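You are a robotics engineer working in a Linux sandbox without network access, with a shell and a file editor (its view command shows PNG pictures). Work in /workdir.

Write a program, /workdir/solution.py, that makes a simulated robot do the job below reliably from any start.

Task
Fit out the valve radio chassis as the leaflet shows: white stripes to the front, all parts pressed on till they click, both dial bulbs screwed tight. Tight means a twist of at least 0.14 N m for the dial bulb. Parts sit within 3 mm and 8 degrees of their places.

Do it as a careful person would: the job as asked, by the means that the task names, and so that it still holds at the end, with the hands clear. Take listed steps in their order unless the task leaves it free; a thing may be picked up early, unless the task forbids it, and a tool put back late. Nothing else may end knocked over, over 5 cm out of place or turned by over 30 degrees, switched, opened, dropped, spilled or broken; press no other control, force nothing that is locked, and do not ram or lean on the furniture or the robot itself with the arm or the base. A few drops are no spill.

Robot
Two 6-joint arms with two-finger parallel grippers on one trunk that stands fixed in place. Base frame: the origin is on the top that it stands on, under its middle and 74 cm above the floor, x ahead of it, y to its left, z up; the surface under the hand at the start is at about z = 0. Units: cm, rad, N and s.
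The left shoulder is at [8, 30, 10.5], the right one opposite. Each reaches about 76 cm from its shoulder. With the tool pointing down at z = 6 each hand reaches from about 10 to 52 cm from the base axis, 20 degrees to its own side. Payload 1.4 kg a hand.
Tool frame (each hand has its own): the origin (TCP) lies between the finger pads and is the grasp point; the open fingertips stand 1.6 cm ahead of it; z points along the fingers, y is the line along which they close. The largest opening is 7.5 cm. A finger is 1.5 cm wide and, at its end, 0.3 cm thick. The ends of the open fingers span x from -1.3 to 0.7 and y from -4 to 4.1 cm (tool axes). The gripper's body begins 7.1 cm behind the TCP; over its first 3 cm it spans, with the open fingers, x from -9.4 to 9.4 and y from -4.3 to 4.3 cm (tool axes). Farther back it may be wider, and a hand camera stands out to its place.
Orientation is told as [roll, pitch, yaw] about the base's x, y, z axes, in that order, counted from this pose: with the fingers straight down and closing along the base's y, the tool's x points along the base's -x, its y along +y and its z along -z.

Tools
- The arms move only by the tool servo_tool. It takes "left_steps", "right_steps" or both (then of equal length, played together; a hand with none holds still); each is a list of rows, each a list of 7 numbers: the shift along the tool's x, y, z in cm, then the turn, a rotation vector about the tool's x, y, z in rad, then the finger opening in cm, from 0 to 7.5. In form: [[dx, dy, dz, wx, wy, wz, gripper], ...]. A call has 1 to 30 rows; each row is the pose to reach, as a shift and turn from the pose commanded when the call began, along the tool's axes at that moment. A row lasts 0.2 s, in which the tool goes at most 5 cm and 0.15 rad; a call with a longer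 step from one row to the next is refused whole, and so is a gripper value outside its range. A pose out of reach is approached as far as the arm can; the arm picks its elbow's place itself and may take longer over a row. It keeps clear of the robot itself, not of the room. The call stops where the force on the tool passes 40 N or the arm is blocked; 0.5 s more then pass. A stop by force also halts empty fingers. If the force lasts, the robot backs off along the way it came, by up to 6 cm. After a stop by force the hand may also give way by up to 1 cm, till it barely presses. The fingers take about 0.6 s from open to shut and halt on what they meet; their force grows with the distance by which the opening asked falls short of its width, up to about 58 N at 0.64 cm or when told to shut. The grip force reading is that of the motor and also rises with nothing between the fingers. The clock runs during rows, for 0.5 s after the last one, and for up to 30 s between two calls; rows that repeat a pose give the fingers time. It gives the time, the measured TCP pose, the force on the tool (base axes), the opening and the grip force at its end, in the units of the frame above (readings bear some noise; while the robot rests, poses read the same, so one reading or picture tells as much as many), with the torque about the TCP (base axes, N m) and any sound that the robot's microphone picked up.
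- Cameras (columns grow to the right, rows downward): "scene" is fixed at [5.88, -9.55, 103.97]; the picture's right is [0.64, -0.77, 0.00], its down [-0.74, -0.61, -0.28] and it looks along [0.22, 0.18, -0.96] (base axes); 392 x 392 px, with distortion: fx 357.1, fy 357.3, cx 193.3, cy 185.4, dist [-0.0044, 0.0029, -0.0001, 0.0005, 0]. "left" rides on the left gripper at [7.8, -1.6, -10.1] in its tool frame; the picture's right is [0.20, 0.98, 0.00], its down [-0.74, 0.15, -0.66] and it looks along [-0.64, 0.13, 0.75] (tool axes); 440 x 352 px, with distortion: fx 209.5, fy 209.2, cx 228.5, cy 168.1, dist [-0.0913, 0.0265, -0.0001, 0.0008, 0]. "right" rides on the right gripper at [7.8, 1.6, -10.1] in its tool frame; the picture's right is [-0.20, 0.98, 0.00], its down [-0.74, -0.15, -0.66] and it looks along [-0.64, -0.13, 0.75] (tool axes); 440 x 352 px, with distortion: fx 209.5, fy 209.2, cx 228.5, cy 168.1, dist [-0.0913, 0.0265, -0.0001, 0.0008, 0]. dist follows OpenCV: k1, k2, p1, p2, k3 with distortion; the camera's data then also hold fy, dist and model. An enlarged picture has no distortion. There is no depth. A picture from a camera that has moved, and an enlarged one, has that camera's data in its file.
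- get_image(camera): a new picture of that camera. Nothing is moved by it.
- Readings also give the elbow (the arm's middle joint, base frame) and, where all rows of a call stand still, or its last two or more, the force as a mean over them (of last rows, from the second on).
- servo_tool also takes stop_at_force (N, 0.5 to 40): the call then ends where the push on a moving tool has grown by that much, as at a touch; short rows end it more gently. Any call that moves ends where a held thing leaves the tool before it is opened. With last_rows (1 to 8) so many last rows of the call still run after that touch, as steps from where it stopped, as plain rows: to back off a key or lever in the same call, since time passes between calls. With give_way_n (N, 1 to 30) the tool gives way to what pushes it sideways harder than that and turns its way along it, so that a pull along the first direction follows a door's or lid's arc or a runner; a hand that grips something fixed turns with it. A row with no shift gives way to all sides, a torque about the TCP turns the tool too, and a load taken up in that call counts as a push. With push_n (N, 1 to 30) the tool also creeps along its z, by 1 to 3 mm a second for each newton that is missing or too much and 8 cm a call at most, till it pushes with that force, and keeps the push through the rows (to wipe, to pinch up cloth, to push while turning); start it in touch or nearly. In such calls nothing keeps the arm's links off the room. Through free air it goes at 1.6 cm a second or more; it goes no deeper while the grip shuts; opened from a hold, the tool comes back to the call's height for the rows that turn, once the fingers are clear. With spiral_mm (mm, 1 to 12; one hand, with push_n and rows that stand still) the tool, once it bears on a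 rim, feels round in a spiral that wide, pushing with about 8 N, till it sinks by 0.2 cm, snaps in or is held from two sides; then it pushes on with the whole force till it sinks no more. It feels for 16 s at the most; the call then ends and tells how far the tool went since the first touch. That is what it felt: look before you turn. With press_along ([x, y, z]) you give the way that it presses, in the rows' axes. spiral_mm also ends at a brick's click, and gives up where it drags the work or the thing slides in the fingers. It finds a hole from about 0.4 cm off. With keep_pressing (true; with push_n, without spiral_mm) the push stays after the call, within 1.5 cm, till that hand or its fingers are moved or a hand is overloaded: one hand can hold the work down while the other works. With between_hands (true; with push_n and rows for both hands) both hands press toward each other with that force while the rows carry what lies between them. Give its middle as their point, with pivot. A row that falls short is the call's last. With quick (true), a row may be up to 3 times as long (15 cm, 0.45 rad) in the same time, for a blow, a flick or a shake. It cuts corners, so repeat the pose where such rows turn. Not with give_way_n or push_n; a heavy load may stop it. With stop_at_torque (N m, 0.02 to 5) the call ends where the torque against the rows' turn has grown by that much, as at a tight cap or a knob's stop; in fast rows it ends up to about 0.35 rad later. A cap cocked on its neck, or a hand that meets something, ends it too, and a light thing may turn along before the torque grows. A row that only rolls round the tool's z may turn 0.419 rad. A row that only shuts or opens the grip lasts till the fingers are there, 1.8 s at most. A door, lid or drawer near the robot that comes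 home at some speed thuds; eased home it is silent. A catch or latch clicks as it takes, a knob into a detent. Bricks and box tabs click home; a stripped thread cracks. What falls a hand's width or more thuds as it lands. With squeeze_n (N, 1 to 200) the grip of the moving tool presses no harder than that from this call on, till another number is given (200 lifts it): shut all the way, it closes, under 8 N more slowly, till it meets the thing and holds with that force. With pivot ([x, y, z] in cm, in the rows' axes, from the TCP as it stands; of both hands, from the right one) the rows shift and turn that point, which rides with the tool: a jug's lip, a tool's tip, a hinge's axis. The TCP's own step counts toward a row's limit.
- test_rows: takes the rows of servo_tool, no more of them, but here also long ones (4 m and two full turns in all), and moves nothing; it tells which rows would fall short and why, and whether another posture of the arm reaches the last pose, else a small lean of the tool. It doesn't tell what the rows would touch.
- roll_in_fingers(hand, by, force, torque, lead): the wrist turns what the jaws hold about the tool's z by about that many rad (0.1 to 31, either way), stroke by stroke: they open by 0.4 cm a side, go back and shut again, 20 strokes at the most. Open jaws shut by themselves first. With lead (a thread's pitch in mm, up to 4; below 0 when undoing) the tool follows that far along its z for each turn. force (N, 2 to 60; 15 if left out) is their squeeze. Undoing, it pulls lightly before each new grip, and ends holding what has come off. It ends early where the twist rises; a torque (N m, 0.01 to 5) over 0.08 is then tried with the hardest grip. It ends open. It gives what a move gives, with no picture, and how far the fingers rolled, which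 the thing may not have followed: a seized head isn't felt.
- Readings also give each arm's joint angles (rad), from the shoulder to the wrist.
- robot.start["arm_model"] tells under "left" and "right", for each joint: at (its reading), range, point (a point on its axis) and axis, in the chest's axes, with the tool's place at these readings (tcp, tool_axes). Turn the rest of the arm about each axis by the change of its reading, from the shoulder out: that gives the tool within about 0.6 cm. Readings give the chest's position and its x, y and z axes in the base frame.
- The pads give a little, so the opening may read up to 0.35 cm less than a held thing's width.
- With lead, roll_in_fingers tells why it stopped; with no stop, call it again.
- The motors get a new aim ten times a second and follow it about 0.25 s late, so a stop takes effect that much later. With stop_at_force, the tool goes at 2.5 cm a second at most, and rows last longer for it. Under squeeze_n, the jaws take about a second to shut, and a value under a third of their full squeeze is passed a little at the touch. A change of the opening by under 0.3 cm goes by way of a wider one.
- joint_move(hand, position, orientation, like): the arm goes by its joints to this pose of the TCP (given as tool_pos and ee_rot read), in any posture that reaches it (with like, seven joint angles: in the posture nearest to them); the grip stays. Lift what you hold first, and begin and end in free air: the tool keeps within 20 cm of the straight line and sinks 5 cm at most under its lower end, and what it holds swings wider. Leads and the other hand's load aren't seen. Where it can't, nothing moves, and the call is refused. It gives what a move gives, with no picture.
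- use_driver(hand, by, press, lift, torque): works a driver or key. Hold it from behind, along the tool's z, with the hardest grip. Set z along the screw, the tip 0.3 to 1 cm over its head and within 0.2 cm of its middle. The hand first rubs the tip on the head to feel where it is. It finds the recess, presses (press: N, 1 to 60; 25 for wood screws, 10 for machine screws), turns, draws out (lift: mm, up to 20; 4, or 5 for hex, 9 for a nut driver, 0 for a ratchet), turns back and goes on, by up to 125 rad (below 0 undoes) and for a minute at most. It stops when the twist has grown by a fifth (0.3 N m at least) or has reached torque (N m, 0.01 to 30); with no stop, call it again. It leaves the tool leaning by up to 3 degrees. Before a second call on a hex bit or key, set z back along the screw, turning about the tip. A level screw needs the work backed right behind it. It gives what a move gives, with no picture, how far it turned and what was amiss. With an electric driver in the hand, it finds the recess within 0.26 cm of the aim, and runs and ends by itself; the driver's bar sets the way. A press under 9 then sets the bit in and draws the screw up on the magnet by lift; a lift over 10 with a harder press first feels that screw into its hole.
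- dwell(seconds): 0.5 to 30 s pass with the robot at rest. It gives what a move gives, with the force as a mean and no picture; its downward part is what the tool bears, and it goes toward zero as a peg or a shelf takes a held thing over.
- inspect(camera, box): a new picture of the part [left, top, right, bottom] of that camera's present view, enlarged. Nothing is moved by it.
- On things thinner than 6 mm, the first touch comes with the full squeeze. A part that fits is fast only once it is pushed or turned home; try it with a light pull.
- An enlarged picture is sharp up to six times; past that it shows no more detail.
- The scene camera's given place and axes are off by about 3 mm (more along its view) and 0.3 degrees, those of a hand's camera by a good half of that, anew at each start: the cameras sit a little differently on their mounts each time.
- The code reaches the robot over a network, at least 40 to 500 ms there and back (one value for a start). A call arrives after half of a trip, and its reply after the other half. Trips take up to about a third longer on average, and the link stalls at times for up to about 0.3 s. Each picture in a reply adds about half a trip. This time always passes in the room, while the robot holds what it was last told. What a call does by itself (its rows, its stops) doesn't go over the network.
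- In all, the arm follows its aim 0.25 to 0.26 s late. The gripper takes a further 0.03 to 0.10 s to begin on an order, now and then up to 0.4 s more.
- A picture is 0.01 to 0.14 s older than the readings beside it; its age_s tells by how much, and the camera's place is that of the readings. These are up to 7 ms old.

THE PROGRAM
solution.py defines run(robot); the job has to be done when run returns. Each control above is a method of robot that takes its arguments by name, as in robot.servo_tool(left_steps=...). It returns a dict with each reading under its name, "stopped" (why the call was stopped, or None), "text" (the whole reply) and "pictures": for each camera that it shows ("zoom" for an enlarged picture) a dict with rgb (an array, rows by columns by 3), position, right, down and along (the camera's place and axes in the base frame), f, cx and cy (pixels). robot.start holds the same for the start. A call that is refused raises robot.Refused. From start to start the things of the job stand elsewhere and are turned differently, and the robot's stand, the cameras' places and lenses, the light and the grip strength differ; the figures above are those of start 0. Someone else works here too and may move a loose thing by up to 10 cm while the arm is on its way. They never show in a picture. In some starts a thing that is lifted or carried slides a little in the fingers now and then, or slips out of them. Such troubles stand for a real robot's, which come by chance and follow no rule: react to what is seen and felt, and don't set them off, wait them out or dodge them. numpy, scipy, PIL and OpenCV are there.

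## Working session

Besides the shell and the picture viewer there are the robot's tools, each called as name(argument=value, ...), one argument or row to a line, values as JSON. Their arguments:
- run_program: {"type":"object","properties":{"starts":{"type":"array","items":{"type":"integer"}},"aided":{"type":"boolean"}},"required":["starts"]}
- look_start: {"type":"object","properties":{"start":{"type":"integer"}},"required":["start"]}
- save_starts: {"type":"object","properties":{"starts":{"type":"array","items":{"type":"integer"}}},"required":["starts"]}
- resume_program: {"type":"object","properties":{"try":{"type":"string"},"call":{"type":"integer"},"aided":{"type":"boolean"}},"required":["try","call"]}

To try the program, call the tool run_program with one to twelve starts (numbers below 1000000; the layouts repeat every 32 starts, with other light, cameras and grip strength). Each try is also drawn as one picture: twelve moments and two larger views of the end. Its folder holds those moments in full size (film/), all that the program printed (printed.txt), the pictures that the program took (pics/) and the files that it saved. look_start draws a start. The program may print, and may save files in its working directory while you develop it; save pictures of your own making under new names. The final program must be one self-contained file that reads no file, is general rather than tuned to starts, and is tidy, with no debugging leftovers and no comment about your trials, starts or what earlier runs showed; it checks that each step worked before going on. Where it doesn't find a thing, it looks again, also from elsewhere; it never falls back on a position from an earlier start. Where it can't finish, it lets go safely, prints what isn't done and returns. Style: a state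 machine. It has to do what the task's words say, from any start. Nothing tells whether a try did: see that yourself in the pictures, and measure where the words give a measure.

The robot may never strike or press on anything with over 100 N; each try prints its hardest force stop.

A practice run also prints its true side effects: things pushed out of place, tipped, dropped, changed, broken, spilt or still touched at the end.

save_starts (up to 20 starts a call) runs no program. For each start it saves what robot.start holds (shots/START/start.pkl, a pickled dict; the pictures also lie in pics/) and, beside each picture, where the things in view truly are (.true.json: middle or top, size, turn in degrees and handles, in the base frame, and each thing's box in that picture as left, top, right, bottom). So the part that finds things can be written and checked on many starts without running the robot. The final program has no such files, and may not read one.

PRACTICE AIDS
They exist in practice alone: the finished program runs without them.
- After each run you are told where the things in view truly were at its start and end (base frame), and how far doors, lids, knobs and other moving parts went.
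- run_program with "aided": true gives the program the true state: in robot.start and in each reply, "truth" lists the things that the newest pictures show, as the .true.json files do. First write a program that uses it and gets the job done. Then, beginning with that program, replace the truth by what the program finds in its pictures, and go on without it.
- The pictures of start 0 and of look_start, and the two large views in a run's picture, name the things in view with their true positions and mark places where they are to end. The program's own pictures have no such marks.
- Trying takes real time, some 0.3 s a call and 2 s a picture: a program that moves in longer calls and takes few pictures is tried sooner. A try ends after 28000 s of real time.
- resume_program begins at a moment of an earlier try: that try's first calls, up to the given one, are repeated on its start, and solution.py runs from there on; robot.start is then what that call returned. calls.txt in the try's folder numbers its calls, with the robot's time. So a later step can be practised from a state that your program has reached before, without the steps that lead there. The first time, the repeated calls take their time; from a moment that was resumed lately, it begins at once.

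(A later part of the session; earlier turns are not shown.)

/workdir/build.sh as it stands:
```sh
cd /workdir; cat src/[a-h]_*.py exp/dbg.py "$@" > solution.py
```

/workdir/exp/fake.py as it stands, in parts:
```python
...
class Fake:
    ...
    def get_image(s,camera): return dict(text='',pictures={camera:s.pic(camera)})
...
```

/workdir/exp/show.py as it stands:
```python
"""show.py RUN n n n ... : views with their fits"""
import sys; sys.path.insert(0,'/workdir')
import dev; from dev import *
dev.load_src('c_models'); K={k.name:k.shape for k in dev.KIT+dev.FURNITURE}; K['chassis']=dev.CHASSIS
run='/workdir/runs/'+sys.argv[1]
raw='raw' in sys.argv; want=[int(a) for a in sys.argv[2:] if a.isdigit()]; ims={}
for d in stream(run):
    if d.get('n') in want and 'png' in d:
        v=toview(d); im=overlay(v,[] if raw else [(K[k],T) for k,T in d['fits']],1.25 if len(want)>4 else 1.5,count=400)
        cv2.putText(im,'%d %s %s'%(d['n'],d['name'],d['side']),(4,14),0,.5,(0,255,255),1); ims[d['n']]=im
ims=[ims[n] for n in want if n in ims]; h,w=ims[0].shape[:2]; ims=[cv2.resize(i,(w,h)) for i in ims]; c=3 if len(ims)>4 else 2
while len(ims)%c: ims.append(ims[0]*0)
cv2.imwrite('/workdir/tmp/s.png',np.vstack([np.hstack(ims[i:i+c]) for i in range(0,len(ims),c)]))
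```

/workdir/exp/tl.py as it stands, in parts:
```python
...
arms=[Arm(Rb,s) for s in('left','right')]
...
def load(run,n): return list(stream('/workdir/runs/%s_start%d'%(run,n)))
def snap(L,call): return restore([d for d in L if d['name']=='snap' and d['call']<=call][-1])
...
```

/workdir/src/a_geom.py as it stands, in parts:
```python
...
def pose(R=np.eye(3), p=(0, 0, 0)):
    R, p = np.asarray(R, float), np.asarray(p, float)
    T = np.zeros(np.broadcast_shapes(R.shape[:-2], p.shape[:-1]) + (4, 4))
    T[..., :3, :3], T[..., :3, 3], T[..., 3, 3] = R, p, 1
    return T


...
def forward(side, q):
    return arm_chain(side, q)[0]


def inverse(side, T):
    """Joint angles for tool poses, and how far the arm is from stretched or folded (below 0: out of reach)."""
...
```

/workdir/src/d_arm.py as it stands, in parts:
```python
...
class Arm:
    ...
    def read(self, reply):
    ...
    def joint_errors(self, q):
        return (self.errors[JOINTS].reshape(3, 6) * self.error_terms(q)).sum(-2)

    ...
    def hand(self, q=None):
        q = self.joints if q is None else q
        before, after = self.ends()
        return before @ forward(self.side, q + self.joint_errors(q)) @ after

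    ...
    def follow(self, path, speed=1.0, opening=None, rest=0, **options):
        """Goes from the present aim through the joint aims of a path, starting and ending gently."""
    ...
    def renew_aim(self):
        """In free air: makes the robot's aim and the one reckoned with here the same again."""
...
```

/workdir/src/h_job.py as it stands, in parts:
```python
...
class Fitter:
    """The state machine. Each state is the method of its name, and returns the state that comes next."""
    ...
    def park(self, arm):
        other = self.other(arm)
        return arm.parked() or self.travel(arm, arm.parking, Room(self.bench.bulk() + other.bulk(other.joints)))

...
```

```bash
cd /workdir && cat > exp/z.py <<'E'
def run(robot):
    f=Fitter(robot); L,R=f.arms
    for a in f.arms: f.park(a)
    def show(tag,q,r=None):
        print(tag,np.round(q,2),'->',L.joints.round(2),L.force.round(0))
    for q0,q1,q2 in((-0.5,0.76,0.5),(-0.5,0.5,1.0),(0.9,0.76,0.5)):
        L.follow([[q0,0.2,1.2,1.0,0.1,1.7]],1.0); L.renew_aim()
        for q3 in(1.0,1.15,1.3,1.45):
            q=[q0,q1,q2,q3,0.1,1.7]
            try: L.follow([q],0.5,rest=1)
            except Mishap as m: print(m)
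            show('',q)
        robot.get_image(camera='scene'); robot.get_image(camera='left')
        try: L.follow([[q0,0.2,1.2,1.0,0.1,1.7]],0.6)
        except Mishap as m: print(m)
E
sh build.sh exp/z.py
```

```text
(no output)
```

run_program(
  starts=[46],
  aided=true,
)

```text
start 46: the program ran to its end; ended at 58 s after 33 calls; force stops 0; side effects: none; picture: runs/031_start46/film.png
truly, at the start (base frame, cm): valve radio chassis middle [27.2, 41.7, 4.4], turned -90.0 degrees; red valve middle [25.0, 71.7, 5.8], turned -74.0 degrees; red valve middle [24.5, 64.7, 5.8], turned -119.0 degrees; gold valve middle [31.4, 71.3, 5.8], turned -109.0 degrees; clear glass valve middle [30.9, 64.3, 6.2], turned -64.0 degrees; black valve middle [37.8, 70.9, 6.0], turned -124.0 degrees; green coil middle [45.6, 34.4, 3.1], turned 168.0 degrees; yellow coil middle [52.5, 6.2, 3.1], turned 80.0 degrees; purple coil middle [59.1, 13.5, 3.1], turned 161.0 degrees; screening can middle [44.2, 70.5, 5.6], turned -94.0 degrees; screening can middle [18.6, 72.1, 5.6], turned -94.0 degrees; screening can middle [18.2, 65.1, 5.6], turned -94.0 degrees; blue capacitor middle [8.2, 48.3, 1.5], turned 30.0 degrees; blue capacitor middle [56.9, 69.6, 1.5], turned 46.0 degrees; dial bulb middle [28.4, 20.0, 2.7], turned -90.0 degrees; dial bulb middle [28.4, 13.0, 2.7], turned -90.0 degrees
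truly, at the end (base frame, cm): valve radio chassis middle [27.2, 41.7, 4.4], turned -90.0 degrees; red valve middle [25.0, 71.7, 5.8], turned -74.0 degrees; red valve middle [24.5, 64.7, 5.8], turned -119.0 degrees; gold valve middle [31.4, 71.3, 5.8], turned -109.0 degrees; clear glass valve middle [30.9, 64.3, 6.2], turned -64.0 degrees; black valve middle [37.8, 70.9, 6.0], turned -124.0 degrees; green coil middle [45.6, 34.4, 3.1], turned 168.0 degrees; yellow coil middle [52.5, 6.2, 3.1], turned 80.0 degrees; purple coil middle [59.1, 13.5, 3.1], turned 161.0 degrees; screening can middle [44.2, 70.5, 5.6], turned -94.0 degrees; screening can middle [18.6, 72.1, 5.6], turned -94.0 degrees; screening can middle [18.2, 65.1, 5.6], turned -94.0 degrees; blue capacitor middle [8.2, 48.3, 1.5], turned 30.0 degrees; blue capacitor middle [56.9, 69.6, 1.5], turned 46.0 degrees; dial bulb middle [28.4, 20.0, 2.7], turned -90.0 degrees; dial bulb middle [28.4, 13.0, 2.7], turned -90.0 degrees
stopped in row 11 (left hand): the arm was blocked; the commanded pose is now the measured one
 [-0.5   0.76  0.5   1.    0.1   1.7 ] -> [-0.5   0.75  0.52  0.98  0.09  1.69] [-3.  1. -2.]
 [-0.5   0.76  0.5   1.15  0.1   1.7 ] -> [-0.5   0.75  0.53  1.15  0.1   1.7 ] [-4.  3. -4.]
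 [-0.5   0.76  0.5   1.3   0.1   1.7 ] -> [-0.5   0.73  0.57  1.2   0.1   1.7 ] [-21.  11. -18.]
 [-0.5   0.76  0.5   1.45  0.1   1.7 ] -> [-0.5   0.75  0.55  1.22  0.1   1.7 ] [-12.   6. -12.]
 [-0.5  0.5  1.   1.   0.1  1.7] -> [-0.5   0.48  1.02  0.98  0.1   1.7 ] [-2.  1. -0.]
 [-0.5   0.5   1.    1.15  0.1   1.7 ] -> [-0.5   0.49  1.01  1.14  0.1   1.7 ] [ 1. -1.  0.]
 [-0.5  0.5  1.   1.3  0.1  1.7] -> [-0.5  0.5  1.   1.3  0.1  1.7] [-2.  1. -1.]
 [-0.5   0.5   1.    1.45  0.1   1.7 ] -> [-0.5   0.5   1.    1.39  0.1   1.7 ] [-2.  1. -1.]
 [0.9  0.76 0.5  1.   0.1  1.7 ] -> [0.9  0.75 0.5  1.   0.1  1.7 ] [-2. -3. -2.]
 [0.9  0.76 0.5  1.15 0.1  1.7 ] -> [0.9  0.76 0.51 1.14 0.1  1.7 ] [-3. -4. -2.]
 [0.9  0.76 0.5  1.3  0.1  1.7 ] -> [0.9  0.75 0.52 1.29 0.1  1.71] [-1. -2. -1.]
 [0.9  0.76 0.5  1.45 0.1  1.7 ] -> [0.9  0.76 0.5  1.39 0.09 1.7 ] [2. 2. 1.]
```

```bash
cd /workdir && ls runs/031_start46/pics runs/031_start46/film; python - <<'E'
import cv2,glob,numpy as np
s=sorted(glob.glob('runs/031_start46/pics/*scene.png')); l=sorted(glob.glob('runs/031_start46/pics/*left.png')); f=sorted(glob.glob('runs/031_start46/film/*.png'))
ims=[cv2.resize(cv2.imread(p),(640,600)) for p in (s[-3],l[-3],f[4],f[5])]
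cv2.imwrite('tmp/s.png',np.vstack([np.hstack(ims[:2]),np.hstack(ims[2:])]))
E
```

```text
runs/031_start46/film:
00_0s.png
01_5s.png
02_11s.png
03_17s.png
04_23s.png
05_27s.png
06_39s.png
07_39s.png
08_46s.png
09_51s.png
10_55s.png
11_58s.png

runs/031_start46/pics:
000_left.json
000_left.png
000_right.json
000_right.png
000_scene.json
000_scene.png
017_scene.json
017_scene.png
018_left.json
018_left.png
028_scene.json
028_scene.png
029_left.json
029_left.png
039_scene.json
039_scene.png
040_left.json
040_left.png
```

View /workdir/tmp/s.png

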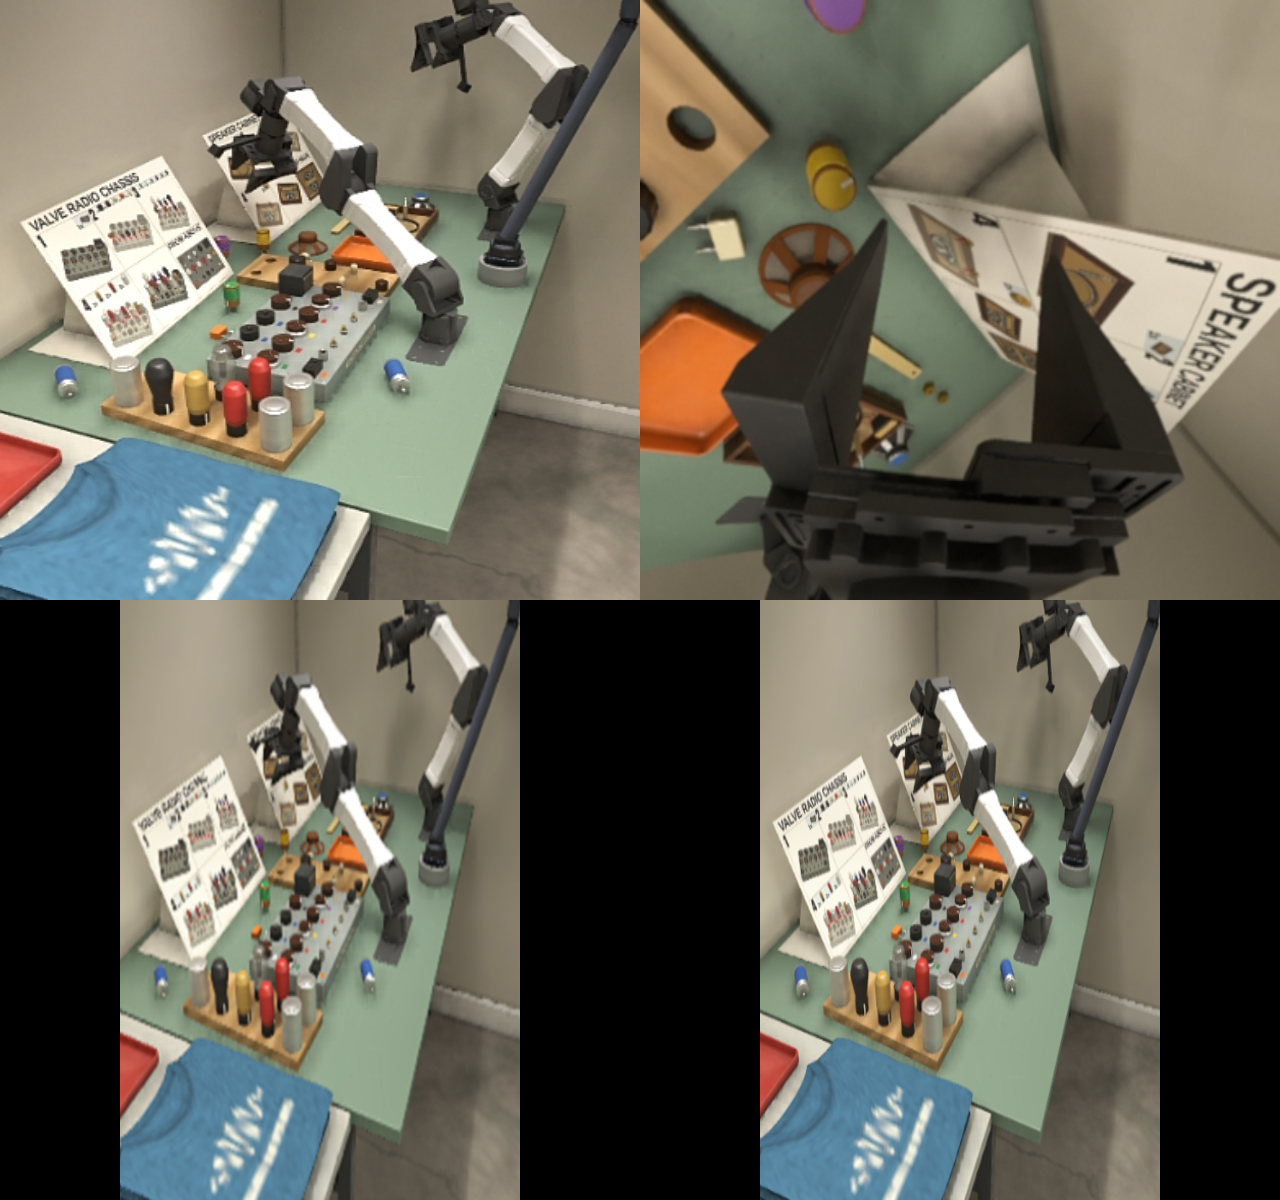

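```bash
cd /workdir && cat > exp/t120.py <<'E'
exec(open('/workdir/exp/tl.py').read())
L=load('029',46); b=snap(L,700); a=arms[0]
print(a.errors.reshape(6,6))
off=pose(p=(1.34,-1.07,0))
def show(tag,q):
    q=np.array(q); T=off@a.hand(q); p,m=inverse('left',T)
    print(tag,q.round(2),'q+e',(q+a.joint_errors(q)).round(2),'phys',p.round(2),'read',forward('left',q)[:3,3].round(1),'true',T[:3,3].round(1))
for tag,q in [('blk',[-0.5,0.75,0.52,0.98,0.09,1.69]),('ok',[-0.5,0.75,0.53,1.15,0.1,1.7]),('blk',[-0.5,0.73,0.57,1.2,0.1,1.7]),('blk',[-0.5,0.75,0.55,1.22,0.1,1.7]),('ok',[-0.5,0.5,1.,1.3,0.1,1.7]),('lim',[-0.5,0.5,1.,1.39,0.1,1.7]),('ok',[0.9,0.75,0.52,1.29,0.1,1.71]),('lim',[0.9,0.76,0.5,1.39,0.09,1.7]),
  ('866',[-0.55,0.89,0.59,1.23,0.09,1.75]),('910',[-0.33,0.93,0.62,1.17,0.2,-1.78]),('936',[-0.42,0.74,0.46,1.16,0.25,1.23]),('1055',[-0.28,0.92,0.6,1.22,0.4,-1.68]),
  ('max',[0.73,0.22,1.43,1.46,0.09,-0.25]),('max',[0.96,0.16,1.47,1.48,0.35,0.1]),('max',[1.19,0.87,0.61,1.47,0.59,-1.73]),('max',[1.44,0.72,0.8,1.48,0.01,-1.66]),('max',[-0.02,-0.02,1.57,1.44,-0.01,-1.3]),('max',[-0.84,0.2,1.57,1.44,-0.53,1.57]),('home',[0,0.44,1.28,1.43,0,0])]: show(tag,q)
E
python exp/t120.py
```

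```text
[[ 0.003 -0.001 -0.001  0.13  -0.035  0.027]
 [ 0.     0.006 -0.001  0.007  0.028  0.   ]
 [-0.007  0.007 -0.004 -0.003  0.003  0.001]
 [ 2.014  0.102 -0.828  0.005 -0.014  0.006]
 [ 0.145  0.081 -0.068 -0.    -0.001 -0.   ]
 [-0.014 -0.01  -0.003  0.    -0.    -0.   ]]
blk [-0.5   0.75  0.52  0.98  0.09  1.69] q+e [-0.5   0.76  0.52  1.11  0.06  1.72] phys [-0.48  0.93  0.24  1.21  0.06  1.73] read [60.8  3.3 27.9] true [62.6  4.2 25.2]
ok [-0.5   0.75  0.53  1.15  0.1   1.7 ] q+e [-0.5   0.76  0.53  1.28  0.07  1.73] phys [-0.48  0.94  0.24  1.38  0.06  1.74] read [58.3  4.5 24.5] true [59.8  5.6 22.1]
blk [-0.5   0.73  0.57  1.2   0.1   1.7 ] q+e [-0.5   0.74  0.57  1.33  0.07  1.73] phys [-0.48  0.94  0.24  1.45  0.06  1.74] read [57.   5.2 23.3] true [58.4  6.3 21.1]
blk [-0.5   0.75  0.55  1.22  0.1   1.7 ] q+e [-0.5   0.76  0.55  1.35  0.07  1.73] phys [-0.48  0.95  0.24  1.46  0.06  1.74] read [57.   5.2 22.7] true [58.4  6.3 20.5]
ok [-0.5  0.5  1.   1.3  0.1  1.7] q+e [-0.5   0.51  1.    1.43  0.07  1.73] phys [-0.48  0.69  0.72  1.52  0.06  1.74] read [48.9  9.6 18.6] true [49.9 10.9 17.2]
lim [-0.5   0.5   1.    1.39  0.1   1.7 ] q+e [-0.5   0.51  1.    1.52  0.07  1.73] phys [-0.48  0.69  0.72  1.61  0.06  1.74] read [47.  10.6 17.9] true [48.1 11.9 16.8]
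ok [0.9  0.75 0.52 1.29 0.1  1.71] q+e [0.9  0.76 0.52 1.42 0.07 1.74] phys [0.85 0.91 0.24 1.54 0.05 1.68] read [38.4 75.2 22.8] true [38.9 72.8 20.8]
lim [0.9  0.76 0.5  1.39 0.09 1.7 ] q+e [0.9  0.77 0.5  1.52 0.06 1.73] phys [0.85 0.91 0.24 1.63 0.04 1.67] read [37.1 73.8 21.6] true [37.6 71.4 19.9]
866 [-0.55  0.89  0.59  1.23  0.09  1.75] q+e [-0.55  0.9   0.59  1.36  0.06  1.78] phys [-0.53  1.1   0.24  1.5   0.05  1.79] read [56.3  2.5 13.5] true [57.7  3.9 11.9]
910 [-0.33  0.93  0.62  1.17  0.2  -1.78] q+e [-0.33  0.94  0.62  1.3   0.16 -1.75] phys [-0.33  1.15  0.24  1.46  0.15 -1.76] read [58.2  4.2 12.3] true [59.   4.9 10.4]
936 [-0.42  0.74  0.46  1.16  0.25  1.23] q+e [-0.42  0.75  0.46  1.29  0.22  1.26] phys [-0.41  0.9   0.24  1.35  0.21  1.27] read [57.7  6.8 26. ] true [59.1  7.8 23.6]
1055 [-0.28  0.92  0.6   1.22  0.4  -1.68] q+e [-0.28  0.93  0.6   1.35  0.36 -1.65] phys [-0.28  1.13  0.24  1.49  0.35 -1.66] read [56.7  4.5 14.6] true [57.7  4.9 12.7]
max [ 0.73  0.22  1.43  1.46  0.09 -0.25] q+e [ 0.73  0.23  1.43  1.59  0.06 -0.22] phys [ 0.66  0.27  1.38  1.57  0.07 -0.3 ] read [29.4 47.5 16.3] true [29.5 45.  16.3]
max [0.96 0.16 1.47 1.48 0.35 0.1 ] q+e [0.96 0.17 1.47 1.61 0.31 0.13] phys [0.88 0.18 1.47 1.55 0.33 0.03] read [26.  49.4 17.8] true [26.5 46.4 17.6]
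max [ 1.19  0.87  0.61  1.47  0.59 -1.73] q+e [ 1.2   0.88  0.61  1.6   0.55 -1.7 ] phys [ 1.13  0.84  0.69  1.51  0.56 -1.79] read [36.6 71.9 17.4] true [38.  69.  16.1]
max [ 1.44  0.72  0.8   1.48  0.01 -1.66] q+e [ 1.45  0.73  0.8   1.61 -0.02 -1.63] phys [ 1.38  0.67  0.91  1.55 -0.01 -1.71] read [16.7 76.3 13.9] true [18.4 72.2 12.7]
max [-0.02 -0.02  1.57  1.44 -0.01 -1.3 ] q+e [-0.02 -0.01  1.57  1.57 -0.04 -1.27] phys [-0.06  0.08  1.49  1.55 -0.05 -1.32] read [34.2 25.4 19.4] true [34.  25.1 18.6]
max [-0.84  0.2   1.57  1.44 -0.53  1.57] q+e [-0.84  0.21  1.57  1.57 -0.56  1.6 ] phys [-0.79  0.31  1.46  1.55 -0.58  1.64] read [35.8 15.  17.9] true [37.9 16.2 18.1]
home [0.   0.44 1.28 1.43 0.   0.  ] q+e [ 0.    0.45  1.28  1.56 -0.03  0.03] phys [-0.02  0.57  1.1   1.6  -0.03  0.  ] read [39.8 30.  12.7] true [39.7 30.  13. ]
```

```bash
cd /workdir && python exp/show.py 029_start22 60 63 && cp tmp/s.png tmp/s1.png && python exp/show.py 029_start46 66 76 && python - <<'E'
import cv2,numpy as np
cv2.imwrite('tmp/s.png',np.vstack([cv2.imread('tmp/s1.png'),cv2.imread('tmp/s.png')]))
E
```

```text
(no output)
```

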